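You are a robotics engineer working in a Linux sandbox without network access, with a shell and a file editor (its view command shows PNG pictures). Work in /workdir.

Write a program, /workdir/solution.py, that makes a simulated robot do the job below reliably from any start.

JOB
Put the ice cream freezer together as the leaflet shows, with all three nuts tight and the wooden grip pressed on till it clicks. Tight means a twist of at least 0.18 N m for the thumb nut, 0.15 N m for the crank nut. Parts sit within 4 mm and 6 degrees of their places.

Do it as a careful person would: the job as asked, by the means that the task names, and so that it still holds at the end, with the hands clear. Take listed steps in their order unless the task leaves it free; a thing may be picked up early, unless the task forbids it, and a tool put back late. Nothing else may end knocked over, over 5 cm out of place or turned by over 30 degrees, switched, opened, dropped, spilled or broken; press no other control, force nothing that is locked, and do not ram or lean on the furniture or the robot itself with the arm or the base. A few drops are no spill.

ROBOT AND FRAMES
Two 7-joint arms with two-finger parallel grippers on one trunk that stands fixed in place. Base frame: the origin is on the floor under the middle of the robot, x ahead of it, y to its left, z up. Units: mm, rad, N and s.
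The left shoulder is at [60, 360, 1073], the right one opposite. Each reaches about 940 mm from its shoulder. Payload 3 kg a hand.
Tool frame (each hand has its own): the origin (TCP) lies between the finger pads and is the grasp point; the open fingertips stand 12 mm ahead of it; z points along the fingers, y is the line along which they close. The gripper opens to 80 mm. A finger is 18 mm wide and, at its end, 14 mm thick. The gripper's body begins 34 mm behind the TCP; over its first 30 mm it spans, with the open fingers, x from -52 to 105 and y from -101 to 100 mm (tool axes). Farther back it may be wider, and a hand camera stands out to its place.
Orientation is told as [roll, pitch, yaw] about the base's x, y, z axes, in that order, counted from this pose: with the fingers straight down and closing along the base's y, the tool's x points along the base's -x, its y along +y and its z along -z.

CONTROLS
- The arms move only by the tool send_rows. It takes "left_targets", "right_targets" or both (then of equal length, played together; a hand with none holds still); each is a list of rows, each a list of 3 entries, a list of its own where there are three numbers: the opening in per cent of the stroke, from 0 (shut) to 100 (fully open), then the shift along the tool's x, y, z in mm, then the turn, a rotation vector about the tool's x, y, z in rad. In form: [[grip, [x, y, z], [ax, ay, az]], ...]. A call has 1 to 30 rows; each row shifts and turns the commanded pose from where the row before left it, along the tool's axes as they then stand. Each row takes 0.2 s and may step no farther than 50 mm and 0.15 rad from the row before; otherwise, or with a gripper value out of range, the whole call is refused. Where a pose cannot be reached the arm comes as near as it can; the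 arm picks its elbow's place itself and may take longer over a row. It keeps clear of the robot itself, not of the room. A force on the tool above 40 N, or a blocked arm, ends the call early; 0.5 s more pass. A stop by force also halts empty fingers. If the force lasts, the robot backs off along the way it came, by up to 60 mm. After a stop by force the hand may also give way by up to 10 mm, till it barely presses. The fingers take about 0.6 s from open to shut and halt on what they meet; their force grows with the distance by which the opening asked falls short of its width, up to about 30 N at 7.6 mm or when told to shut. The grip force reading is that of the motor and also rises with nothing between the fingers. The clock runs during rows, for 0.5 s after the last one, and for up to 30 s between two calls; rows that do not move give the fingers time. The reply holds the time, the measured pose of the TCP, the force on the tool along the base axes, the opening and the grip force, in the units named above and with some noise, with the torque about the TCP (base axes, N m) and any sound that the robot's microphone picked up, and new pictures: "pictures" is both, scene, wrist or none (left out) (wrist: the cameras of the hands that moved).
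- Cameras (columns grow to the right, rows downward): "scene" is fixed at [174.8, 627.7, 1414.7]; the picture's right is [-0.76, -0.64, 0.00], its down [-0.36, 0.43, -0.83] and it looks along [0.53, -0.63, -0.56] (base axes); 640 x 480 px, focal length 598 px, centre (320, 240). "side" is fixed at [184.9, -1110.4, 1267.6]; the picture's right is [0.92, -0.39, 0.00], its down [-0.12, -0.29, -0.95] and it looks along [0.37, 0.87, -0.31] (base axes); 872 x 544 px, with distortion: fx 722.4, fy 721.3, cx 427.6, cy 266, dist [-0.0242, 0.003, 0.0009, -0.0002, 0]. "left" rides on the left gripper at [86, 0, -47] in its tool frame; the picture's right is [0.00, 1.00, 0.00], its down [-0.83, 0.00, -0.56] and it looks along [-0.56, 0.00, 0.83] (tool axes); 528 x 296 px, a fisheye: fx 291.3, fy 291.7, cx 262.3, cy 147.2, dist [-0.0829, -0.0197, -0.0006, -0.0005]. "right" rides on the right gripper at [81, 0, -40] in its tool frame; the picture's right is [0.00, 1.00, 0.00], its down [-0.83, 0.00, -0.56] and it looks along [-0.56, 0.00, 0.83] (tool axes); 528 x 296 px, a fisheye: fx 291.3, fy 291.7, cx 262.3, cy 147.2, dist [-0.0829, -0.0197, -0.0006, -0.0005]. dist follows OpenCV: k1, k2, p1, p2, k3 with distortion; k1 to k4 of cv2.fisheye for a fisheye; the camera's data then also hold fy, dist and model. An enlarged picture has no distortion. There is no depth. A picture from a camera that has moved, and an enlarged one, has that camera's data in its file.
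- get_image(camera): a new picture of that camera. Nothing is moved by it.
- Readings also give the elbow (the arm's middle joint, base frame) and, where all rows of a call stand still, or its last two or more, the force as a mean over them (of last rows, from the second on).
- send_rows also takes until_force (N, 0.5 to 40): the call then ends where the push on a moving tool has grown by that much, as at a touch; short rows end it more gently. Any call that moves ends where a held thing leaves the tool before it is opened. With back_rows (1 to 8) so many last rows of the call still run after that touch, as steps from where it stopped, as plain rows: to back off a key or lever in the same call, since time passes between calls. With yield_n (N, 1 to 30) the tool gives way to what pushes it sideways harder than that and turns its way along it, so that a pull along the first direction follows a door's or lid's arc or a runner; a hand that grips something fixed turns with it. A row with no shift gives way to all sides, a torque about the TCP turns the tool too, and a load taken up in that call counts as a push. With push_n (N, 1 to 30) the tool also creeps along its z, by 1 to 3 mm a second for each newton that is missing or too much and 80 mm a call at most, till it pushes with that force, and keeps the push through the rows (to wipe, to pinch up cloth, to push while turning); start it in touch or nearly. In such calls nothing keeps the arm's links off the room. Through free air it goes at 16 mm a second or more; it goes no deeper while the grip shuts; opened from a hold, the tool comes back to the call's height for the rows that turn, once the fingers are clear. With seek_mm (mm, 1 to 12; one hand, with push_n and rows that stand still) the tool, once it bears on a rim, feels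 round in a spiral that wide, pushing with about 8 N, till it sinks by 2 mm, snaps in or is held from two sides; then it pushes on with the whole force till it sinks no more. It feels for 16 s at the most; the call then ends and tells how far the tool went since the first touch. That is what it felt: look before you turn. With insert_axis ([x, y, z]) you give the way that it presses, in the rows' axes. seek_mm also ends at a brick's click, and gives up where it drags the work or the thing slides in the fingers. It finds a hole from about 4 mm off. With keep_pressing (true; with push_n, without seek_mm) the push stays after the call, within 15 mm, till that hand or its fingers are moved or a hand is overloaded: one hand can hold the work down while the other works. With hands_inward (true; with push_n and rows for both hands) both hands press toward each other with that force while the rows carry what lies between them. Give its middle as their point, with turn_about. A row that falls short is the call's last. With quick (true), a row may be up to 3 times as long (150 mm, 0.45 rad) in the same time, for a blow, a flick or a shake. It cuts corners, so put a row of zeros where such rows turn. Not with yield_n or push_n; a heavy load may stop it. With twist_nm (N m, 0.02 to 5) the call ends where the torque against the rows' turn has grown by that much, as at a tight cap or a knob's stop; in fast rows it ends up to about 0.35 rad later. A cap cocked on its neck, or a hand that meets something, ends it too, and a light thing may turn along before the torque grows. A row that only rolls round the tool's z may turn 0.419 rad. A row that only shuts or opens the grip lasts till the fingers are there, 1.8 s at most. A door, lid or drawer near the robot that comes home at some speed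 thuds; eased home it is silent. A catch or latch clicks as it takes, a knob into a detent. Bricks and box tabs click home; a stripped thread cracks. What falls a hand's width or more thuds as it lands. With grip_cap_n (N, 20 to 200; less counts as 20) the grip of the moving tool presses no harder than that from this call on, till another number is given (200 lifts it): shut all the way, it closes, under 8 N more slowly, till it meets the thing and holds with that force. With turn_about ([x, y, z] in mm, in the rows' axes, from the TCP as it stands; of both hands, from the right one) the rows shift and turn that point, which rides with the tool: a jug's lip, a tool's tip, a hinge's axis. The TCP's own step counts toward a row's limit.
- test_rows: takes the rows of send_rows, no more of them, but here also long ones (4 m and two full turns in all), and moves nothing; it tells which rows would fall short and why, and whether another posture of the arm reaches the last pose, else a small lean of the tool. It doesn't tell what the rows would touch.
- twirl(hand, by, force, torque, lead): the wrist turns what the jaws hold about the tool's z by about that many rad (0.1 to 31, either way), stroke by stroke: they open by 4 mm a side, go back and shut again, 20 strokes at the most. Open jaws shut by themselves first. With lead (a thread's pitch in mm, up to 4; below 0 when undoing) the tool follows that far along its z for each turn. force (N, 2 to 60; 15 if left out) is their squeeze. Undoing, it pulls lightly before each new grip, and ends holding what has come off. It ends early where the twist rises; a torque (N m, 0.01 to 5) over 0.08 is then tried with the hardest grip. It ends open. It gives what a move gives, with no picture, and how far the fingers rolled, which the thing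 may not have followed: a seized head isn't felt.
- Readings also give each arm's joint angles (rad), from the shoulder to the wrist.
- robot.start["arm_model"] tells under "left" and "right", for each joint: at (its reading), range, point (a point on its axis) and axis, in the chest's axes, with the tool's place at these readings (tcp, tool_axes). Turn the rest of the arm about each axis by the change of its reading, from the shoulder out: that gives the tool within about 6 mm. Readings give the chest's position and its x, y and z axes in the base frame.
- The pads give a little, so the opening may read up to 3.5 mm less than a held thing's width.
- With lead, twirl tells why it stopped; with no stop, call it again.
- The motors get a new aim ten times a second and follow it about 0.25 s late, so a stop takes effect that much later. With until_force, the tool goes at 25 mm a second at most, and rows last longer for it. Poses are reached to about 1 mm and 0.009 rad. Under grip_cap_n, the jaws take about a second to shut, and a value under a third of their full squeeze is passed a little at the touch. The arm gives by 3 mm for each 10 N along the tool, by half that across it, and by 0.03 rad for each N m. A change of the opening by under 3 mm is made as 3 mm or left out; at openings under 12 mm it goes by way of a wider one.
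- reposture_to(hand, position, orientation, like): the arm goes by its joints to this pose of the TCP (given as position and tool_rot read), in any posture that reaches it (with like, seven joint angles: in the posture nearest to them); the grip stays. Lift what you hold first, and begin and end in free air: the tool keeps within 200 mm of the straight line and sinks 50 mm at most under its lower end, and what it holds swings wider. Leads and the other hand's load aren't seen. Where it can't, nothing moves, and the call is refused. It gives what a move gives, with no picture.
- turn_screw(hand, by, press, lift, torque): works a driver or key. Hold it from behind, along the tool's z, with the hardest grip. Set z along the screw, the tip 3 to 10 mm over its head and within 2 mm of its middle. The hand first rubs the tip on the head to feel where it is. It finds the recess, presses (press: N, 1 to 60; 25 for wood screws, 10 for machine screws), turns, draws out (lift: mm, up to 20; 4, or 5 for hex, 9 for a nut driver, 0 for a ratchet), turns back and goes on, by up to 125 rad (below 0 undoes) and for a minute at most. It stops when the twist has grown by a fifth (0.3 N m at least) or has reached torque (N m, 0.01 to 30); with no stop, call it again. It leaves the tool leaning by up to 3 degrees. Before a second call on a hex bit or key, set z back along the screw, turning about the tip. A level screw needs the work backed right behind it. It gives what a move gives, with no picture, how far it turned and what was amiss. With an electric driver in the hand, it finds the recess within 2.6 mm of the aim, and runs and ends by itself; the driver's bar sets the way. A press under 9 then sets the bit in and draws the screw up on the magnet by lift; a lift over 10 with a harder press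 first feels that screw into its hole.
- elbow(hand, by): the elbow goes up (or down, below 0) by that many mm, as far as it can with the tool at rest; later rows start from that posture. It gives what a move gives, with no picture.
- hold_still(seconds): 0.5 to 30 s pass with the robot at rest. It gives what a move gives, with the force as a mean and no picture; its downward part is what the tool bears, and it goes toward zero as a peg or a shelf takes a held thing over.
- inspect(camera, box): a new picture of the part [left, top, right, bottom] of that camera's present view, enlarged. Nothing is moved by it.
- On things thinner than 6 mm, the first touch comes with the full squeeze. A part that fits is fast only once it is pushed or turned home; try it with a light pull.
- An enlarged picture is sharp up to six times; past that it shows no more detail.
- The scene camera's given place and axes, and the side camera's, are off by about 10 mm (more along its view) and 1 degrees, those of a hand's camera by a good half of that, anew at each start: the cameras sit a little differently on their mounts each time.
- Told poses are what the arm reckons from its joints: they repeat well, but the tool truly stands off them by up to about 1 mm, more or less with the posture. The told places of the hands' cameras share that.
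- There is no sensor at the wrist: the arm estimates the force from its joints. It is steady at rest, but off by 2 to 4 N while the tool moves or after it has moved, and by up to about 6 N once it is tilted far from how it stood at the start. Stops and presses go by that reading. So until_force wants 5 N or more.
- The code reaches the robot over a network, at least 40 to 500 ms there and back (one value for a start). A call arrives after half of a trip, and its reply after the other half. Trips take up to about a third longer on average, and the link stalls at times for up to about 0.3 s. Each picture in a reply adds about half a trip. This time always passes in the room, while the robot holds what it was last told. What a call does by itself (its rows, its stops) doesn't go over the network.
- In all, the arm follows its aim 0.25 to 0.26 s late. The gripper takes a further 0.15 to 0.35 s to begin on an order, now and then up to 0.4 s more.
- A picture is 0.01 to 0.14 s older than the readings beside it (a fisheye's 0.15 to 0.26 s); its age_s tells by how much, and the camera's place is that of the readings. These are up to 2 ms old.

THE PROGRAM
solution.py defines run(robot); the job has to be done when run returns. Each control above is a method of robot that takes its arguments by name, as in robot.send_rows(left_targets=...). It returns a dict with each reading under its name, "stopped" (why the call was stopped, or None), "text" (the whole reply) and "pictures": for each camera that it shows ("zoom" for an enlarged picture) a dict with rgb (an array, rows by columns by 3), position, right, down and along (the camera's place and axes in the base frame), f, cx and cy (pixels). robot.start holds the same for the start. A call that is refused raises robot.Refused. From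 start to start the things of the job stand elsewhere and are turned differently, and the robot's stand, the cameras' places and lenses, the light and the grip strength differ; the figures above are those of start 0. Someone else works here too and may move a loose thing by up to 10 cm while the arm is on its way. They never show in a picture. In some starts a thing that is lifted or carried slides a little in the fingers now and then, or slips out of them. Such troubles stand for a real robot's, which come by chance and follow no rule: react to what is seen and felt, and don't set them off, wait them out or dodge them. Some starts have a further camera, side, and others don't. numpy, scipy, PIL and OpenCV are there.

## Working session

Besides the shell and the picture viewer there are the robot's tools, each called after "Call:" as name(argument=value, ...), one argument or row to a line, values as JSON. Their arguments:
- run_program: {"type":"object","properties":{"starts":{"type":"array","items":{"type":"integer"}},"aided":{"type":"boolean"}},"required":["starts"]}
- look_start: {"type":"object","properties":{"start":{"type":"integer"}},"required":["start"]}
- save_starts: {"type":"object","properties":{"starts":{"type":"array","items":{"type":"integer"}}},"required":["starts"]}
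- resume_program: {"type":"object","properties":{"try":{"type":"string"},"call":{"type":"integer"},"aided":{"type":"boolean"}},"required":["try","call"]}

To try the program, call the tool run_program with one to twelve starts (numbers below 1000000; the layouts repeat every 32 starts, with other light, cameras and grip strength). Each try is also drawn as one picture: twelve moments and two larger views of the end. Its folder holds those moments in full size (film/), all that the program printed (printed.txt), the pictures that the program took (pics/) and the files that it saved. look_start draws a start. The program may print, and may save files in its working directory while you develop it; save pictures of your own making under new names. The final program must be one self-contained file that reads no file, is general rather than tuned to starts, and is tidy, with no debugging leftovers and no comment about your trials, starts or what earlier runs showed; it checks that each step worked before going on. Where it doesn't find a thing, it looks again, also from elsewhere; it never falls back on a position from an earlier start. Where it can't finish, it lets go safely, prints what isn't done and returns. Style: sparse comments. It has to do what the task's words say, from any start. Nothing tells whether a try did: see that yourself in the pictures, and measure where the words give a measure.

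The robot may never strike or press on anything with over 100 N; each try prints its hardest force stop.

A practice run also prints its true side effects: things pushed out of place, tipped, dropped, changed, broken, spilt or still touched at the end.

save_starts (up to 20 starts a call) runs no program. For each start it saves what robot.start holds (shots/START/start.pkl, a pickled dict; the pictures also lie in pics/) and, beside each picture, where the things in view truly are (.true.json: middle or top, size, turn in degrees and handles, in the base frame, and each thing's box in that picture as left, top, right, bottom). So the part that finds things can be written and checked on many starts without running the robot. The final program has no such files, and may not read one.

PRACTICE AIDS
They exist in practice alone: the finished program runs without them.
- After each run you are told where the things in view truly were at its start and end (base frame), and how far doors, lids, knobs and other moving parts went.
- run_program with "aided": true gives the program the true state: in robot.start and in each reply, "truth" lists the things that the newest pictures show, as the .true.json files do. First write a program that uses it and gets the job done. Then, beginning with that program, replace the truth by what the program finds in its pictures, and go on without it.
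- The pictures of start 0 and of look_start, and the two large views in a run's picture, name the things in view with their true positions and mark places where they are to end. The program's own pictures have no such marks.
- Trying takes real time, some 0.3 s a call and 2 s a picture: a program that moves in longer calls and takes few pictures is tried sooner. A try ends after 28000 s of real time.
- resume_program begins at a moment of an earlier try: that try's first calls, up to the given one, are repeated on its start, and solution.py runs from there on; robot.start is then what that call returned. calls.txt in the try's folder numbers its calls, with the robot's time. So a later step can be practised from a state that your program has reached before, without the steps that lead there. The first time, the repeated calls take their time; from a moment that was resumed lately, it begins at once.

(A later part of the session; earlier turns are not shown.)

Call:
run_program(
  starts=[0,1,3,4,9,10,12,14,15,16,17,18],
  aided=true,
)

```text
start 0: the program ran to its end; ended at 313 s after 225 calls; force stops 1, the hardest at 40 N; side effects: none; picture: runs/029_start0/film.png
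truly, at the start (base frame, mm): freezer tub middle [783.0, 31.0, 820.0], turned -91.0 degrees; cream can middle [790.0, 232.0, 799.0], turned -93.0 degrees; dasher middle [628.0, 168.0, 831.0], turned -90.0 degrees; can lid middle [793.0, 349.0, 754.0], turned -67.0 degrees; bridge middle [799.0, -265.0, 761.0], turned -90.0 degrees; crank arm middle [748.0, -231.0, 759.0], turned -89.0 degrees; thumb nut middle [616.0, -165.0, 748.0], turned 25.0 degrees; thumb nut middle [580.0, -217.0, 748.0], turned -18.0 degrees; crank nut middle [610.0, -341.0, 748.0], turned 4.0 degrees; wooden grip middle [682.0, -305.0, 762.0], turned -26.0 degrees
truly, at the end (base frame, mm): freezer tub middle [786.0, 41.0, 820.0], turned -89.0 degrees; cream can middle [790.0, 232.0, 799.0], turned -93.0 degrees; dasher middle [608.0, -17.0, 767.0], turned -97.0 degrees; can lid middle [793.0, 349.0, 754.0], turned -67.0 degrees; bridge middle [799.0, -265.0, 761.0], turned -90.0 degrees; crank arm middle [748.0, -231.0, 759.0], turned -89.0 degrees; thumb nut middle [646.0, -98.0, 748.0], turned 25.0 degrees; thumb nut middle [592.0, -138.0, 748.0], turned -16.0 degrees; crank nut middle [558.0, -247.0, 748.0], turned -172.0 degrees; wooden grip middle [662.0, -137.0, 753.0], turned -143.0 degrees
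grip force 23.5
crank arm no grasp
wooden grip row 8/8 from [ 682. -305.] -> ([683.0, -279.0, 762.0], 'tilt', 0, 'yaw', -26.0) 26 thud
wooden grip row 11/8 from [ 683. -279.] -> ([685.0, -136.0, 762.0], 'tilt', 0, 'yaw', -26.0) 143 thud
trouble wooden grip stopped in row 8 (right hand): the force on the tool passed its limit at 40 N (the readings are from after the stop); the commanded pose is now the measured one
thumb nut row 8/7 from [ 616. -165.] -> ([646.0, -98.0, 748.0], 'tilt', 0, 'yaw', 25.0) 73 thud
missed
crank nut row 10/8 from [ 610. -341.] -> ([629.0, -250.0, 748.0], 'tilt', 0, 'yaw', 4.0) 93 thud
crank nut row 8/8 from [ 629. -250.] -> ([633.0, -239.0, 748.0], 'tilt', 0, 'yaw', 4.0) 12 thud
crank nut tipped from [ 633. -239.] -> ([558.0, -247.0, 748.0], 'tilt', 180, 'yaw', -172.0) 75 
dasher row 4/7 from [628. 168.] -> ([629.0, 168.0, 831.0], 'tilt', 0, 'yaw', -90.0) 1 thud
dasher row 10/7 from [629. 168.] -> ([608.0, -17.0, 767.0], 'tilt', 90, 'yaw', -97.0) 186

start 1: the program ran to its end; ended at 425 s after 300 calls; force stops 0; side effects: ic dasher was dropped, not set down; ic crank was dropped, not set down; picture: runs/029_start1/film.png
truly, at the start (base frame, mm): freezer tub middle [797.0, 20.0, 820.0], turned -96.0 degrees; cream can middle [821.0, 234.0, 799.0], turned -83.0 degrees; dasher middle [709.0, 221.0, 831.0], turned -83.0 degrees; can lid middle [822.0, 373.0, 754.0], turned -94.0 degrees; bridge middle [818.0, -289.0, 761.0], turned -82.0 degrees; crank arm middle [720.0, -238.0, 759.0], turned -78.0 degrees; thumb nut middle [597.0, -130.0, 748.0], turned -18.0 degrees; thumb nut middle [662.0, -159.0, 748.0], turned -26.0 degrees; crank nut middle [615.0, -288.0, 748.0], turned 2.0 degrees; wooden grip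 middle [749.0, -322.0, 762.0], turned -2.0 degrees
truly, at the end (base frame, mm): freezer tub middle [797.0, 20.0, 820.0], turned -96.0 degrees; cream can middle [823.0, 235.0, 799.0], turned -83.0 degrees; dasher middle [764.0, 178.0, 767.0], turned -137.0 degrees; can lid middle [822.0, 373.0, 754.0], turned -94.0 degrees; bridge middle [818.0, -289.0, 761.0], turned -82.0 degrees; crank arm middle [716.0, -200.0, 759.0], turned -64.0 degrees; thumb nut middle [708.0, -24.0, 753.0], turned -51.0 degrees; thumb nut middle [651.0, -146.0, 748.0], turned -52.0 degrees; crank nut middle [574.0, -333.0, 748.0], turned -90.0 degrees; wooden grip middle [743.0, -315.0, 753.0], turned 111.0 degrees; leaflet middle [1061.0, -9.0, 873.0], turned -102.0 degrees
grip force 32.1
crank arm row 6/8 from [ 720. -237.] -> ([720.0, -236.0, 759.0], 'tilt', 0, 'yaw', -78.0) 1 thud
crank arm row 6/8 from [ 720. -235.] -> ([720.0, -237.0, 759.0], 'tilt', 0, 'yaw', -78.0) 2 thud
trouble crank arm the right hand falls short of its aim
wooden grip row 6/8 from [ 749. -322.] -> ([749.0, -324.0, 762.0], 'tilt', 0, 'yaw', -2.0) 2 thud
wooden grip row 10/8 from [ 749. -324.] -> ([737.0, -265.0, 762.0], 'tilt', 0, 'yaw', -2.0) 60 thud
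wooden grip tipped from [ 737. -265.] -> ([743.0, -315.0, 753.0], 'tilt', 85, 'yaw', 111.0) 50 
thumb nut row 4/7 from [637. -82.] -> ([708.0, -24.0, 753.0], 'tilt', 90, 'yaw', -51.0) 92 thud
crank nut row 6/8 from [ 615. -288.] -> ([617.0, -288.0, 748.0], 'tilt', 0, 'yaw', 2.0) 2 thud
crank nut row 5/8 from [ 617. -288.] -> ([618.0, -288.0, 748.0], 'tilt', 0, 'yaw', 1.0) 1 thud
crank nut tipped from [ 618. -288.] -> ([574.0, -333.0, 748.0], 'tilt', 180, 'yaw', -90.0) 63 
dasher row 5/6 from [709. 221.] -> ([708.0, 222.0, 831.0], 'tilt', 0, 'yaw', -83.0) 1 thud
dasher row 8/7 from [708. 222.] -> ([704.0, 180.0, 831.0], 'tilt', 0, 'yaw', -83.0) 42 thud
dasher tipped from [704. 180.] -> ([764.0, 178.0, 767.0], 'tilt', 90, 'yaw', -137.0) 60

start 3: the program ran to its end; ended at 328 s after 206 calls; force stops 0; side effects: ic dasher on the floor; ic lid was dropped, not set down; ic can was dropped, not set down; ic dasher was dropped, not set down; picture: runs/029_start3/film.png
truly, at the start (base frame, mm): freezer tub middle [816.0, 35.0, 820.0], turned -95.0 degrees; cream can middle [842.0, 259.0, 799.0], turned -96.0 degrees; dasher middle [631.0, 144.0, 831.0], turned -51.0 degrees; can lid middle [807.0, 396.0, 754.0], turned -112.0 degrees; bridge middle [856.0, -276.0, 761.0], turned -79.0 degrees; crank arm middle [770.0, -254.0, 759.0], turned -115.0 degrees; thumb nut middle [640.0, -146.0, 748.0], turned 27.0 degrees; thumb nut middle [575.0, -121.0, 748.0], turned -10.0 degrees; crank nut middle [650.0, -223.0, 748.0], turned 37.0 degrees; wooden grip middle [643.0, -290.0, 762.0], turned -12.0 degrees
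truly, at the end (base frame, mm): freezer tub middle [816.0, 35.0, 820.0], turned -95.0 degrees; cream can middle [856.0, 258.0, 781.0], turned -157.0 degrees; dasher middle [251.0, 135.0, 27.0], turned -154.0 degrees; can lid middle [830.0, 462.0, 754.0], turned -112.0 degrees; bridge middle [856.0, -276.0, 761.0], turned -79.0 degrees; crank arm middle [770.0, -254.0, 759.0], turned -115.0 degrees; thumb nut middle [640.0, -146.0, 748.0], turned 27.0 degrees; thumb nut middle [575.0, -121.0, 748.0], turned -10.0 degrees; crank nut middle [650.0, -223.0, 748.0], turned 37.0 degrees; wooden grip middle [643.0, -290.0, 762.0], turned -12.0 degrees
grip force 24.9
dasher row 6/7 from [631. 144.] -> ([629.0, 143.0, 831.0], 'tilt', 0, 'yaw', -51.0) 2 thud
dasher row 4/7 from [629. 143.] -> ([628.0, 144.0, 831.0], 'tilt', 0, 'yaw', -51.0) 1 thud
dasher tipped from [628. 144.] -> ([251.0, 135.0, 27.0], 'tilt', 90, 'yaw', -154.0) 377 thud, thud
can row 5/7 from [842. 259.] -> ([843.0, 260.0, 799.0], 'tilt', 0, 'yaw', -96.0) 1 thud
can row 5/7 from [843. 260.] -> ([840.0, 261.0, 799.0], 'tilt', 0, 'yaw', -96.0) 3 thud
can tipped from [840. 261.] -> ([826.0, 330.0, 806.0], 'tilt', 12, 'yaw', -99.0) 70 
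bridge no grasp
lid row 6/8 from [807. 396.] -> ([846.0, 424.0, 754.0], 'tilt', 0, 'yaw', -110.0) 48 thud
lid row 6/8 from [846. 424.] -> ([848.0, 426.0, 754.0], 'tilt', 0, 'yaw', -111.0) 3 thud
lid tipped from [848. 426.] -> ([830.0, 462.0, 754.0], 'tilt', 0, 'yaw', -112.0) 40

start 4: the program ran to its end; ended at 404 s after 276 calls; force stops 0; side effects: ic can was dropped, not set down; ic dasher was dropped, not set down; ic lid was dropped, not set down; ic bridge was dropped, not set down; picture: runs/029_start4/film.png
truly, at the start (base frame, mm): freezer tub middle [744.0, 31.0, 820.0], turned -85.0 degrees; cream can middle [886.0, 270.0, 799.0], turned -84.0 degrees; dasher middle [683.0, 218.0, 831.0], turned -78.0 degrees; can lid middle [720.0, 369.0, 754.0], turned -99.0 degrees; bridge middle [857.0, -296.0, 761.0], turned -116.0 degrees; crank arm middle [698.0, -224.0, 759.0], turned -106.0 degrees; thumb nut middle [674.0, -126.0, 748.0], turned -11.0 degrees; thumb nut middle [616.0, -171.0, 748.0], turned -21.0 degrees; crank nut middle [614.0, -324.0, 748.0], turned 29.0 degrees; wooden grip middle [737.0, -317.0, 762.0], turned 14.0 degrees
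truly, at the end (base frame, mm): freezer tub middle [744.0, 31.0, 820.0], turned -85.0 degrees; cream can middle [851.0, 290.0, 799.0], turned -87.0 degrees; dasher middle [685.0, 196.0, 767.0], turned -178.0 degrees; can lid middle [695.0, 385.0, 754.0], turned -72.0 degrees; bridge middle [875.0, -299.0, 755.0], turned -118.0 degrees; crank arm middle [698.0, -224.0, 759.0], turned -106.0 degrees; thumb nut middle [674.0, -126.0, 748.0], turned -11.0 degrees; thumb nut middle [616.0, -171.0, 748.0], turned -21.0 degrees; crank nut middle [614.0, -324.0, 748.0], turned 29.0 degrees; wooden grip middle [737.0, -317.0, 762.0], turned 14.0 degrees
grip force 16.5
dasher row 7/7 from [683. 218.] -> ([684.0, 196.0, 831.0], 'tilt', 0, 'yaw', -78.0) 22 thud
dasher row 7/7 from [684. 196.] -> ([685.0, 165.0, 831.0], 'tilt', 0, 'yaw', -78.0) 31 thud
dasher tipped from [685. 165.] -> ([685.0, 196.0, 767.0], 'tilt', 90, 'yaw', -178.0) 31 
can row 4/6 from [886. 270.] -> ([886.0, 268.0, 799.0], 'tilt', 0, 'yaw', -86.0) 2 thud
can row 4/6 from [886. 268.] -> ([883.0, 265.0, 799.0], 'tilt', 0, 'yaw', -87.0) 4 thud
trouble can the left hand falls short of its aim
bridge row 6/8 from [ 857. -296.] -> ([858.0, -298.0, 761.0], 'tilt', 0, 'yaw', -116.0) 2 thud
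bridge row 8/8 from [ 858. -298.] -> ([853.0, -285.0, 761.0], 'tilt', 0, 'yaw', -116.0) 14 thud
bridge tipped from [ 853. -285.] -> ([875.0, -299.0, 755.0], 'tilt', 88, 'yaw', -118.0) 26 
lid row 9/8 from [720. 369.] -> ([719.0, 341.0, 754.0], 'tilt', 0, 'yaw', -99.0) 28 thud
lid row 6/8 from [719. 341.] -> ([720.0, 340.0, 754.0], 'tilt', 0, 'yaw', -99.0) 1 thud
lid tipped from [720. 340.] -> ([695.0, 385.0, 754.0], 'tilt', 0, 'yaw', -72.0) 51

start 9: the program ran to its end; ended at 408 s after 267 calls; force stops 0; side effects: ic dasher was dropped, not set down; ic lid was dropped, not set down; ic can was dropped, not set down; ic bridge was dropped, not set down; picture: runs/029_start9/film.png
truly, at the start (base frame, mm): freezer tub middle [779.0, 18.0, 820.0], turned -95.0 degrees; cream can middle [879.0, 221.0, 799.0], turned -108.0 degrees; dasher middle [671.0, 233.0, 831.0], turned -93.0 degrees; can lid middle [824.0, 398.0, 754.0], turned -66.0 degrees; bridge middle [811.0, -283.0, 761.0], turned -79.0 degrees; crank arm middle [735.0, -201.0, 759.0], turned -95.0 degrees; thumb nut middle [635.0, -65.0, 748.0], turned -2.0 degrees; thumb nut middle [660.0, -151.0, 748.0], turned -11.0 degrees; crank nut middle [606.0, -217.0, 748.0], turned 23.0 degrees; wooden grip middle [690.0, -312.0, 762.0], turned -2.0 degrees
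truly, at the end (base frame, mm): freezer tub middle [779.0, 17.0, 820.0], turned -95.0 degrees; cream can middle [904.0, 304.0, 799.0], turned -125.0 degrees; dasher middle [675.0, 170.0, 767.0], turned -157.0 degrees; can lid middle [798.0, 408.0, 754.0], turned -67.0 degrees; bridge middle [819.0, -286.0, 761.0], turned -82.0 degrees; crank arm middle [735.0, -201.0, 759.0], turned -95.0 degrees; thumb nut middle [635.0, -65.0, 748.0], turned -2.0 degrees; thumb nut middle [660.0, -151.0, 748.0], turned -11.0 degrees; crank nut middle [606.0, -217.0, 748.0], turned 23.0 degrees; wooden grip middle [690.0, -312.0, 762.0], turned -2.0 degrees; sugar cones box middle [1145.0, 500.0, 820.0], turned -98.0 degrees
grip force 27.9
dasher row 9/7 from [671. 233.] -> ([678.0, 149.0, 831.0], 'tilt', 0, 'yaw', -94.0) 84 thud
dasher row 7/7 from [678. 149.] -> ([680.0, 138.0, 831.0], 'tilt', 0, 'yaw', -94.0) 11 thud
dasher tipped from [680. 138.] -> ([675.0, 170.0, 767.0], 'tilt', 90, 'yaw', -157.0) 32 
can row 3/6 from [879. 221.] -> ([879.0, 223.0, 799.0], 'tilt', 0, 'yaw', -108.0) 2 thud
can row 7/7 from [879. 223.] -> ([860.0, 193.0, 799.0], 'tilt', 0, 'yaw', -107.0) 36 thud
can tipped from [860. 193.] -> ([904.0, 304.0, 799.0], 'tilt', 0, 'yaw', -125.0) 119 
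bridge row 7/8 from [ 811. -283.] -> ([808.0, -282.0, 761.0], 'tilt', 0, 'yaw', -78.0) 3 thud
bridge row 6/8 from [ 808. -282.] -> ([809.0, -283.0, 761.0], 'tilt', 0, 'yaw', -78.0) 1 thud
bridge tipped from [ 809. -283.] -> ([819.0, -286.0, 761.0], 'tilt', 0, 'yaw', -82.0) 10 
lid row 7/8 from [824. 398.] -> ([824.0, 397.0, 754.0], 'tilt', 0, 'yaw', -66.0) 1 thud
lid row 6/8 from [824. 397.] -> ([821.0, 397.0, 754.0], 'tilt', 0, 'yaw', -66.0) 3 thud
trouble lid the left hand falls short of its aim

start 10: the program ran to its end; ended at 395 s after 272 calls; force stops 0; side effects: ic crank was dropped, not set down; ic dasher was dropped, not set down; picture: runs/029_start10/film.png
truly, at the start (base frame, mm): freezer tub middle [762.0, 16.0, 820.0], turned -78.0 degrees; cream can middle [856.0, 269.0, 799.0], turned -93.0 degrees; dasher middle [713.0, 217.0, 831.0], turned -81.0 degrees; can lid middle [663.0, 339.0, 754.0], turned -79.0 degrees; bridge middle [870.0, -277.0, 761.0], turned -89.0 degrees; crank arm middle [778.0, -224.0, 759.0], turned -73.0 degrees; thumb nut middle [718.0, -210.0, 748.0], turned 13.0 degrees; thumb nut middle [638.0, -244.0, 748.0], turned -36.0 degrees; crank nut middle [673.0, -319.0, 748.0], turned 5.0 degrees; wooden grip middle [610.0, -353.0, 762.0], turned 28.0 degrees
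truly, at the end (base frame, mm): freezer tub middle [762.0, 16.0, 820.0], turned -78.0 degrees; cream can middle [856.0, 269.0, 799.0], turned -93.0 degrees; dasher middle [724.0, 192.0, 820.0], turned -122.0 degrees; can lid middle [663.0, 339.0, 754.0], turned -79.0 degrees; bridge middle [870.0, -277.0, 761.0], turned -89.0 degrees; crank arm middle [772.0, -192.0, 759.0], turned -60.0 degrees; thumb nut middle [698.0, -102.0, 748.0], turned 13.0 degrees; thumb nut middle [638.0, -244.0, 748.0], turned -36.0 degrees; crank nut middle [668.0, -362.0, 748.0], turned -35.0 degrees; wooden grip middle [596.0, -246.0, 753.0], turned -31.0 degrees; leaflet middle [1036.0, 128.0, 873.0], turned -87.0 degrees
grip force 30.2
crank arm row 10/8 from [ 790. -281.] -> ([772.0, -192.0, 759.0], 'tilt', 0, 'yaw', -60.0) 91 thud
crank arm no grasp
wooden grip row 10/8 from [ 610. -353.] -> ([629.0, -271.0, 762.0], 'tilt', 0, 'yaw', 33.0) 84 thud
wooden grip row 5/8 from [ 629. -271.] -> ([630.0, -270.0, 762.0], 'tilt', 0, 'yaw', 33.0) 1 thud
wooden grip tipped from [ 630. -270.] -> ([596.0, -246.0, 753.0], 'tilt', 85, 'yaw', -31.0) 42 
thumb nut row 5/7 from [ 718. -210.] -> ([717.0, -210.0, 748.0], 'tilt', 0, 'yaw', 13.0) 1 thud
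thumb nut row 10/7 from [ 717. -210.] -> ([698.0, -102.0, 748.0], 'tilt', 0, 'yaw', 13.0) 110 thud
thumb nut no grasp
crank nut row 6/8 from [ 673. -319.] -> ([678.0, -318.0, 748.0], 'tilt', 0, 'yaw', 5.0) 5 thud
crank nut row 6/8 from [ 678. -318.] -> ([677.0, -316.0, 748.0], 'tilt', 0, 'yaw', 5.0) 2 thud
crank nut tipped from [ 677. -316.] -> ([668.0, -362.0, 748.0], 'tilt', 180, 'yaw', -35.0) 47 
dasher row 8/7 from [713. 217.] -> ([708.0, 167.0, 831.0], 'tilt', 0, 'yaw', -81.0) 50 thud
dasher row 5/6 from [708. 167.] -> ([711.0, 167.0, 831.0], 'tilt', 0, 'yaw', -81.0) 3 thud
dasher tipped from [711. 167.] -> ([724.0, 192.0, 820.0], 'tilt', 48, 'yaw', -122.0) 28

start 12: the program ran to its end; ended at 399 s after 261 calls; force stops 0; side effects: ic dasher was dropped, not set down; ic crank was dropped, not set down; picture: runs/029_start12/film.png
truly, at the start (base frame, mm): freezer tub middle [824.0, 10.0, 820.0], turned -101.0 degrees; cream can middle [829.0, 202.0, 799.0], turned -98.0 degrees; dasher middle [637.0, 181.0, 831.0], turned -88.0 degrees; can lid middle [834.0, 336.0, 754.0], turned -99.0 degrees; bridge middle [826.0, -255.0, 761.0], turned -85.0 degrees; crank arm middle [755.0, -200.0, 759.0], turned -76.0 degrees; thumb nut middle [617.0, -101.0, 748.0], turned 20.0 degrees; thumb nut middle [639.0, -229.0, 748.0], turned -13.0 degrees; crank nut middle [591.0, -267.0, 748.0], turned 0.0 degrees; wooden grip middle [735.0, -312.0, 762.0], turned 7.0 degrees
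truly, at the end (base frame, mm): freezer tub middle [824.0, 12.0, 820.0], turned -101.0 degrees; cream can middle [829.0, 202.0, 799.0], turned -98.0 degrees; dasher middle [692.0, 105.0, 767.0], turned -173.0 degrees; can lid middle [834.0, 336.0, 754.0], turned -99.0 degrees; bridge middle [826.0, -255.0, 761.0], turned -85.0 degrees; crank arm middle [714.0, -73.0, 759.0], turned -69.0 degrees; thumb nut middle [731.0, -37.0, 753.0], turned 98.0 degrees; thumb nut middle [639.0, -229.0, 748.0], turned -13.0 degrees; crank nut middle [560.0, -319.0, 748.0], turned -61.0 degrees; wooden grip middle [707.0, -183.0, 753.0], turned -49.0 degrees; leaflet middle [1076.0, -23.0, 873.0], turned -87.0 degrees
grip force 33.5
crank arm row 11/8 from [ 755. -199.] -> ([714.0, -73.0, 759.0], 'tilt', 0, 'yaw', -69.0) 132 thud
crank arm no grasp
wooden grip row 9/8 from [ 735. -312.] -> ([731.0, -283.0, 762.0], 'tilt', 0, 'yaw', 7.0) 29 thud
wooden grip row 10/8 from [ 731. -283.] -> ([720.0, -201.0, 762.0], 'tilt', 0, 'yaw', 7.0) 83 thud
wooden grip tipped from [ 720. -201.] -> ([707.0, -183.0, 753.0], 'tilt', 84, 'yaw', -49.0) 22 
thumb nut row 9/7 from [ 617. -101.] -> ([731.0, -37.0, 753.0], 'tilt', 90, 'yaw', 98.0) 131 thud
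crank nut row 7/8 from [ 591. -267.] -> ([591.0, -262.0, 748.0], 'tilt', 0, 'yaw', 0.0) 5 thud
crank nut row 7/8 from [ 591. -262.] -> ([593.0, -262.0, 748.0], 'tilt', 0, 'yaw', 0.0) 2 thud
crank nut tipped from [ 593. -262.] -> ([560.0, -319.0, 748.0], 'tilt', 180, 'yaw', -61.0) 66 
dasher row 7/7 from [637. 181.] -> ([639.0, 174.0, 831.0], 'tilt', 0, 'yaw', -88.0) 7 thud
dasher row 9/7 from [639. 174.] -> ([662.0, 97.0, 831.0], 'tilt', 0, 'yaw', -89.0) 80 thud
dasher tipped from [662.  97.] -> ([692.0, 105.0, 767.0], 'tilt', 90, 'yaw', -173.0) 31

start 14: the program ran to its end; ended at 476 s after 302 calls; force stops 0; side effects: ic dasher was dropped, not set down; ic crank was dropped, not set down; picture: runs/029_start14/film.png
truly, at the start (base frame, mm): freezer tub middle [783.0, 9.0, 820.0], turned -89.0 degrees; cream can middle [839.0, 220.0, 799.0], turned -87.0 degrees; dasher middle [647.0, 210.0, 831.0], turned -99.0 degrees; can lid middle [665.0, 336.0, 754.0], turned -105.0 degrees; bridge middle [947.0, -247.0, 761.0], turned -59.0 degrees; crank arm middle [786.0, -261.0, 759.0], turned -75.0 degrees; thumb nut middle [660.0, -164.0, 748.0], turned 39.0 degrees; thumb nut middle [584.0, -127.0, 748.0], turned -11.0 degrees; crank nut middle [715.0, -169.0, 748.0], turned -38.0 degrees; wooden grip middle [638.0, -325.0, 762.0], turned -28.0 degrees
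truly, at the end (base frame, mm): freezer tub middle [784.0, 9.0, 820.0], turned -89.0 degrees; cream can middle [839.0, 220.0, 799.0], turned -87.0 degrees; dasher middle [715.0, 114.0, 767.0], turned 169.0 degrees; can lid middle [665.0, 336.0, 754.0], turned -105.0 degrees; bridge middle [947.0, -247.0, 761.0], turned -59.0 degrees; crank arm middle [801.0, -202.0, 753.0], turned -68.0 degrees; thumb nut middle [673.0, -104.0, 748.0], turned 40.0 degrees; thumb nut middle [584.0, -127.0, 748.0], turned -11.0 degrees; crank nut middle [708.0, -114.0, 748.0], turned 52.0 degrees; wooden grip middle [661.0, -255.0, 753.0], turned -20.0 degrees; leaflet middle [1099.0, 124.0, 873.0], turned -81.0 degrees
grip force 30.5
crank arm row 5/8 from [ 786. -260.] -> ([787.0, -260.0, 759.0], 'tilt', 0, 'yaw', -75.0) 1 thud
crank arm row 5/8 from [ 787. -259.] -> ([786.0, -260.0, 759.0], 'tilt', 0, 'yaw', -75.0) 1 thud
crank arm tipped from [ 786. -259.] -> ([801.0, -202.0, 753.0], 'tilt', 90, 'yaw', -68.0) 59 thud
wooden grip row 5/8 from [ 638. -325.] -> ([642.0, -324.0, 762.0], 'tilt', 0, 'yaw', -28.0) 4 thud
wooden grip row 10/8 from [ 642. -324.] -> ([656.0, -244.0, 762.0], 'tilt', 0, 'yaw', -28.0) 81 thud
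wooden grip tipped from [ 656. -244.] -> ([661.0, -255.0, 753.0], 'tilt', 84, 'yaw', -20.0) 12 
thumb nut row 8/7 from [ 660. -164.] -> ([673.0, -104.0, 748.0], 'tilt', 0, 'yaw', 40.0) 61 thud
thumb nut no grasp
crank nut row 6/8 from [ 715. -169.] -> ([715.0, -170.0, 748.0], 'tilt', 0, 'yaw', -38.0) 1 thud
crank nut row 7/8 from [ 715. -170.] -> ([713.0, -170.0, 748.0], 'tilt', 0, 'yaw', -38.0) 2 thud
crank nut tipped from [ 713. -170.] -> ([708.0, -114.0, 748.0], 'tilt', 180, 'yaw', 52.0) 56 
dasher row 4/7 from [647. 210.] -> ([649.0, 210.0, 831.0], 'tilt', 0, 'yaw', -95.0) 2 thud
dasher row 10/7 from [649. 210.] -> ([672.0, 93.0, 831.0], 'tilt', 0, 'yaw', -95.0) 119 thud
dasher tipped from [672.  93.] -> ([715.0, 114.0, 767.0], 'tilt', 90, 'yaw', 169.0) 48

start 15: the program ran to its end; ended at 244 s after 158 calls; force stops 0; side effects: ic dasher was dropped, not set down; ic can was dropped, not set down; ic lid was dropped, not set down; picture: runs/029_start15/film.png
truly, at the start (base frame, mm): freezer tub middle [772.0, 28.0, 820.0], turned -79.0 degrees; cream can middle [845.0, 242.0, 799.0], turned -108.0 degrees; dasher middle [607.0, 152.0, 831.0], turned -83.0 degrees; can lid middle [620.0, 371.0, 754.0], turned -80.0 degrees; bridge middle [918.0, -258.0, 761.0], turned -55.0 degrees; crank arm middle [711.0, -216.0, 759.0], turned -100.0 degrees; thumb nut middle [580.0, -62.0, 748.0], turned -19.0 degrees; thumb nut middle [577.0, -165.0, 748.0], turned 15.0 degrees; crank nut middle [652.0, -357.0, 748.0], turned 9.0 degrees; wooden grip middle [803.0, -365.0, 762.0], turned -19.0 degrees
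truly, at the end (base frame, mm): freezer tub middle [772.0, 28.0, 820.0], turned -79.0 degrees; cream can middle [871.0, 269.0, 781.0], turned 34.0 degrees; dasher middle [600.0, -10.0, 776.0], turned -60.0 degrees; can lid middle [599.0, 253.0, 754.0], turned -88.0 degrees; bridge middle [918.0, -258.0, 761.0], turned -55.0 degrees; crank arm middle [711.0, -216.0, 759.0], turned -100.0 degrees; thumb nut middle [580.0, -62.0, 748.0], turned -19.0 degrees; thumb nut middle [577.0, -165.0, 748.0], turned 15.0 degrees; crank nut middle [652.0, -357.0, 748.0], turned 9.0 degrees; wooden grip middle [803.0, -365.0, 762.0], turned -19.0 degrees; leaflet middle [1030.0, 99.0, 873.0], turned -86.0 degrees
grip force 32.1
dasher row 9/6 from [607. 152.] -> ([600.0, -10.0, 776.0], 'tilt', 90, 'yaw', -60.0) 162 
can row 10/7 from [845. 242.] -> ([717.0, 249.0, 799.0], 'tilt', 0, 'yaw', -108.0) 128 
can row 4/7 from [717. 249.] -> ([871.0, 269.0, 781.0], 'tilt', 90, 'yaw', 34.0) 155 thud
bridge no grasp
lid row 9/8 from [620. 371.] -> ([605.0, 322.0, 754.0], 'tilt', 0, 'yaw', -81.0) 51 thud
lid row 11/8 from [605. 322.] -> ([626.0, 228.0, 754.0], 'tilt', 0, 'yaw', -81.0) 96 thud
lid tipped from [626. 228.] -> ([599.0, 253.0, 754.0], 'tilt', 0, 'yaw', -88.0) 37

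start 16: the program ran to its end; ended at 417 s after 294 calls; force stops 0; side effects: ic crank was dropped, not set down; ic dasher was dropped, not set down; picture: runs/029_start16/film.png
truly, at the start (base frame, mm): freezer tub middle [816.0, 3.0, 820.0], turned -93.0 degrees; cream can middle [858.0, 278.0, 799.0], turned -62.0 degrees; dasher middle [652.0, 148.0, 831.0], turned -78.0 degrees; can lid middle [715.0, 389.0, 754.0], turned -73.0 degrees; bridge middle [817.0, -264.0, 761.0], turned -74.0 degrees; crank arm middle [691.0, -247.0, 759.0], turned -100.0 degrees; thumb nut middle [653.0, -42.0, 748.0], turned -8.0 degrees; thumb nut middle [592.0, -164.0, 748.0], turned 30.0 degrees; crank nut middle [620.0, -319.0, 748.0], turned 20.0 degrees; wooden grip middle [720.0, -341.0, 762.0], turned 21.0 degrees
truly, at the end (base frame, mm): freezer tub middle [816.0, 3.0, 820.0], turned -93.0 degrees; cream can middle [858.0, 278.0, 799.0], turned -62.0 degrees; dasher middle [662.0, 2.0, 831.0], turned -118.0 degrees; can lid middle [715.0, 389.0, 754.0], turned -73.0 degrees; bridge middle [817.0, -264.0, 761.0], turned -74.0 degrees; crank arm middle [734.0, -156.0, 759.0], turned -64.0 degrees; thumb nut middle [669.0, -18.0, 753.0], turned -28.0 degrees; thumb nut middle [592.0, -164.0, 748.0], turned 30.0 degrees; crank nut middle [558.0, -340.0, 748.0], turned -160.0 degrees; wooden grip middle [756.0, -302.0, 753.0], turned -26.0 degrees; leaflet middle [1023.0, -38.0, 873.0], turned -90.0 degrees
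grip force 33.5
crank arm row 7/8 from [ 691. -246.] -> ([698.0, -241.0, 759.0], 'tilt', 0, 'yaw', -87.0) 8 thud
crank arm row 9/8 from [ 698. -240.] -> ([696.0, -175.0, 759.0], 'tilt', 0, 'yaw', -87.0) 65 thud
crank arm tipped from [ 696. -174.] -> ([734.0, -156.0, 759.0], 'tilt', 0, 'yaw', -64.0) 42 
wooden grip row 11/8 from [ 769. -419.] -> ([752.0, -335.0, 762.0], 'tilt', 0, 'yaw', 21.0) 86 thud
wooden grip row 9/8 from [ 752. -335.] -> ([744.0, -305.0, 762.0], 'tilt', 0, 'yaw', 21.0) 31 thud
wooden grip tipped from [ 744. -305.] -> ([756.0, -302.0, 753.0], 'tilt', 85, 'yaw', -26.0) 12 
thumb nut row 4/7 from [653. -42.] -> ([651.0, -42.0, 748.0], 'tilt', 0, 'yaw', -8.0) 2 
thumb nut row 6/7 from [651. -42.] -> ([661.0, -34.0, 748.0], 'tilt', 0, 'yaw', -8.0) 13 thud
thumb nut no grasp
crank nut row 7/8 from [ 620. -319.] -> ([619.0, -317.0, 748.0], 'tilt', 0, 'yaw', 20.0) 2 thud
crank nut row 5/8 from [ 619. -317.] -> ([558.0, -340.0, 748.0], 'tilt', 180, 'yaw', -160.0) 65 thud
dasher row 7/7 from [652. 148.] -> ([656.0, 142.0, 831.0], 'tilt', 0, 'yaw', -78.0) 7 thud
dasher row 9/6 from [656. 142.] -> ([693.0, -7.0, 831.0], 'tilt', 0, 'yaw', -79.0) 154 thud
trouble dasher the right hand falls short of its aim

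start 17: the program ran to its end; ended at 308 s after 191 calls; force stops 0; side effects: ic bridge was dropped, not set down; ic dasher was dropped, not set down; ic can was dropped, not set down; ic lid was dropped, not set down; picture: runs/029_start17/film.png
truly, at the start (base frame, mm): freezer tub middle [758.0, 33.0, 820.0], turned -96.0 degrees; cream can middle [878.0, 265.0, 799.0], turned -114.0 degrees; dasher middle [702.0, 230.0, 831.0], turned -76.0 degrees; can lid middle [643.0, 349.0, 754.0], turned -94.0 degrees; bridge middle [837.0, -277.0, 761.0], turned -77.0 degrees; crank arm middle [698.0, -183.0, 759.0], turned -98.0 degrees; thumb nut middle [752.0, -238.0, 748.0], turned 23.0 degrees; thumb nut middle [640.0, -197.0, 748.0], turned 28.0 degrees; crank nut middle [643.0, -335.0, 748.0], turned -19.0 degrees; wooden grip middle [742.0, -309.0, 762.0], turned -30.0 degrees
truly, at the end (base frame, mm): freezer tub middle [758.0, 34.0, 820.0], turned -96.0 degrees; cream can middle [942.0, 647.0, 781.0], turned 94.0 degrees; dasher middle [825.0, 206.0, 767.0], turned -97.0 degrees; can lid middle [620.0, 355.0, 754.0], turned -75.0 degrees; bridge middle [875.0, -161.0, 755.0], turned -99.0 degrees; crank arm middle [698.0, -183.0, 759.0], turned -98.0 degrees; thumb nut middle [752.0, -238.0, 748.0], turned 23.0 degrees; thumb nut middle [640.0, -197.0, 748.0], turned 28.0 degrees; crank nut middle [643.0, -335.0, 748.0], turned -19.0 degrees; wooden grip middle [742.0, -309.0, 762.0], turned -30.0 degrees
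grip force 28.3
dasher row 7/7 from [702. 230.] -> ([701.0, 205.0, 831.0], 'tilt', 0, 'yaw', -77.0) 25 thud
dasher row 4/7 from [701. 205.] -> ([824.0, 208.0, 767.0], 'tilt', 90, 'yaw', -83.0) 123 thud
can row 8/7 from [879. 265.] -> ([942.0, 647.0, 781.0], 'tilt', 90, 'yaw', 94.0) 387 thud
bridge row 11/8 from [ 837. -277.] -> ([875.0, -161.0, 755.0], 'tilt', 88, 'yaw', -99.0) 122 
lid row 8/8 from [643. 349.] -> ([647.0, 326.0, 754.0], 'tilt', 0, 'yaw', -94.0) 23 thud
lid row 6/8 from [647. 326.] -> ([645.0, 326.0, 754.0], 'tilt', 0, 'yaw', -94.0) 2 thud
lid tipped from [645. 326.] -> ([620.0, 355.0, 754.0], 'tilt', 0, 'yaw', -75.0) 38

start 18: the program ran to its end; ended at 428 s after 282 calls; force stops 1, the hardest at 40 N; side effects: ic crank was dropped, not set down; ic dasher was dropped, not set down; picture: runs/029_start18/film.png
truly, at the start (base frame, mm): freezer tub middle [793.0, 20.0, 820.0], turned -108.0 degrees; cream can middle [816.0, 241.0, 799.0], turned -109.0 degrees; dasher middle [683.0, 265.0, 831.0], turned -77.0 degrees; can lid middle [839.0, 395.0, 754.0], turned -57.0 degrees; bridge middle [829.0, -284.0, 761.0], turned -76.0 degrees; crank arm middle [699.0, -200.0, 759.0], turned -78.0 degrees; thumb nut middle [582.0, -69.0, 748.0], turned 16.0 degrees; thumb nut middle [637.0, -249.0, 748.0], turned -18.0 degrees; crank nut middle [650.0, -355.0, 748.0], turned 3.0 degrees; wooden grip middle [721.0, -376.0, 762.0], turned -6.0 degrees
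truly, at the end (base frame, mm): freezer tub middle [794.0, 21.0, 820.0], turned -108.0 degrees; cream can middle [816.0, 241.0, 799.0], turned -109.0 degrees; dasher middle [675.0, 76.0, 826.0], turned -85.0 degrees; can lid middle [839.0, 395.0, 754.0], turned -57.0 degrees; bridge middle [829.0, -284.0, 761.0], turned -76.0 degrees; crank arm middle [692.0, -66.0, 759.0], turned -78.0 degrees; thumb nut middle [675.0, 14.0, 753.0], turned -5.0 degrees; thumb nut middle [636.0, -250.0, 748.0], turned -18.0 degrees; crank nut middle [657.0, -236.0, 751.0], turned 2.0 degrees; wooden grip middle [731.0, -389.0, 753.0], turned -29.0 degrees; leaflet middle [1082.0, 94.0, 873.0], turned -79.0 degrees
grip force 33.2
crank arm row 11/8 from [ 699. -199.] -> ([692.0, -66.0, 759.0], 'tilt', 0, 'yaw', -79.0) 133 thud
crank arm no grasp
wooden grip row 7/8 from [ 721. -376.] -> ([719.0, -374.0, 762.0], 'tilt', 0, 'yaw', -6.0) 3 thud
wooden grip row 5/8 from [ 719. -374.] -> ([720.0, -373.0, 762.0], 'tilt', 0, 'yaw', -6.0) 1 thud
wooden grip tipped from [ 720. -373.] -> ([731.0, -389.0, 753.0], 'tilt', 84, 'yaw', -29.0) 19 
thumb nut row 6/7 from [582. -69.] -> ([586.0, -68.0, 748.0], 'tilt', 0, 'yaw', 16.0) 4 thud
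thumb nut row 9/7 from [586. -68.] -> ([675.0, 14.0, 753.0], 'tilt', 90, 'yaw', -5.0) 121 thud
crank nut row 6/8 from [ 650. -355.] -> ([648.0, -356.0, 748.0], 'tilt', 0, 'yaw', 3.0) 2 thud
crank nut row 11/8 from [ 648. -356.] -> ([663.0, -231.0, 748.0], 'tilt', 0, 'yaw', 4.0) 126 thud
crank nut tipped from [ 663. -231.] -> ([657.0, -236.0, 751.0], 'tilt', 36, 'yaw', 2.0) 8 
dasher row 9/6 from [683. 265.] -> ([686.0, 126.0, 831.0], 'tilt', 0, 'yaw', -77.0) 139 thud
dasher row 8/7 from [686. 126.] -> ([686.0, 69.0, 831.0], 'tilt', 0, 'yaw', -77.0) 57 thud
trouble dasher the left hand falls short of its aim
```

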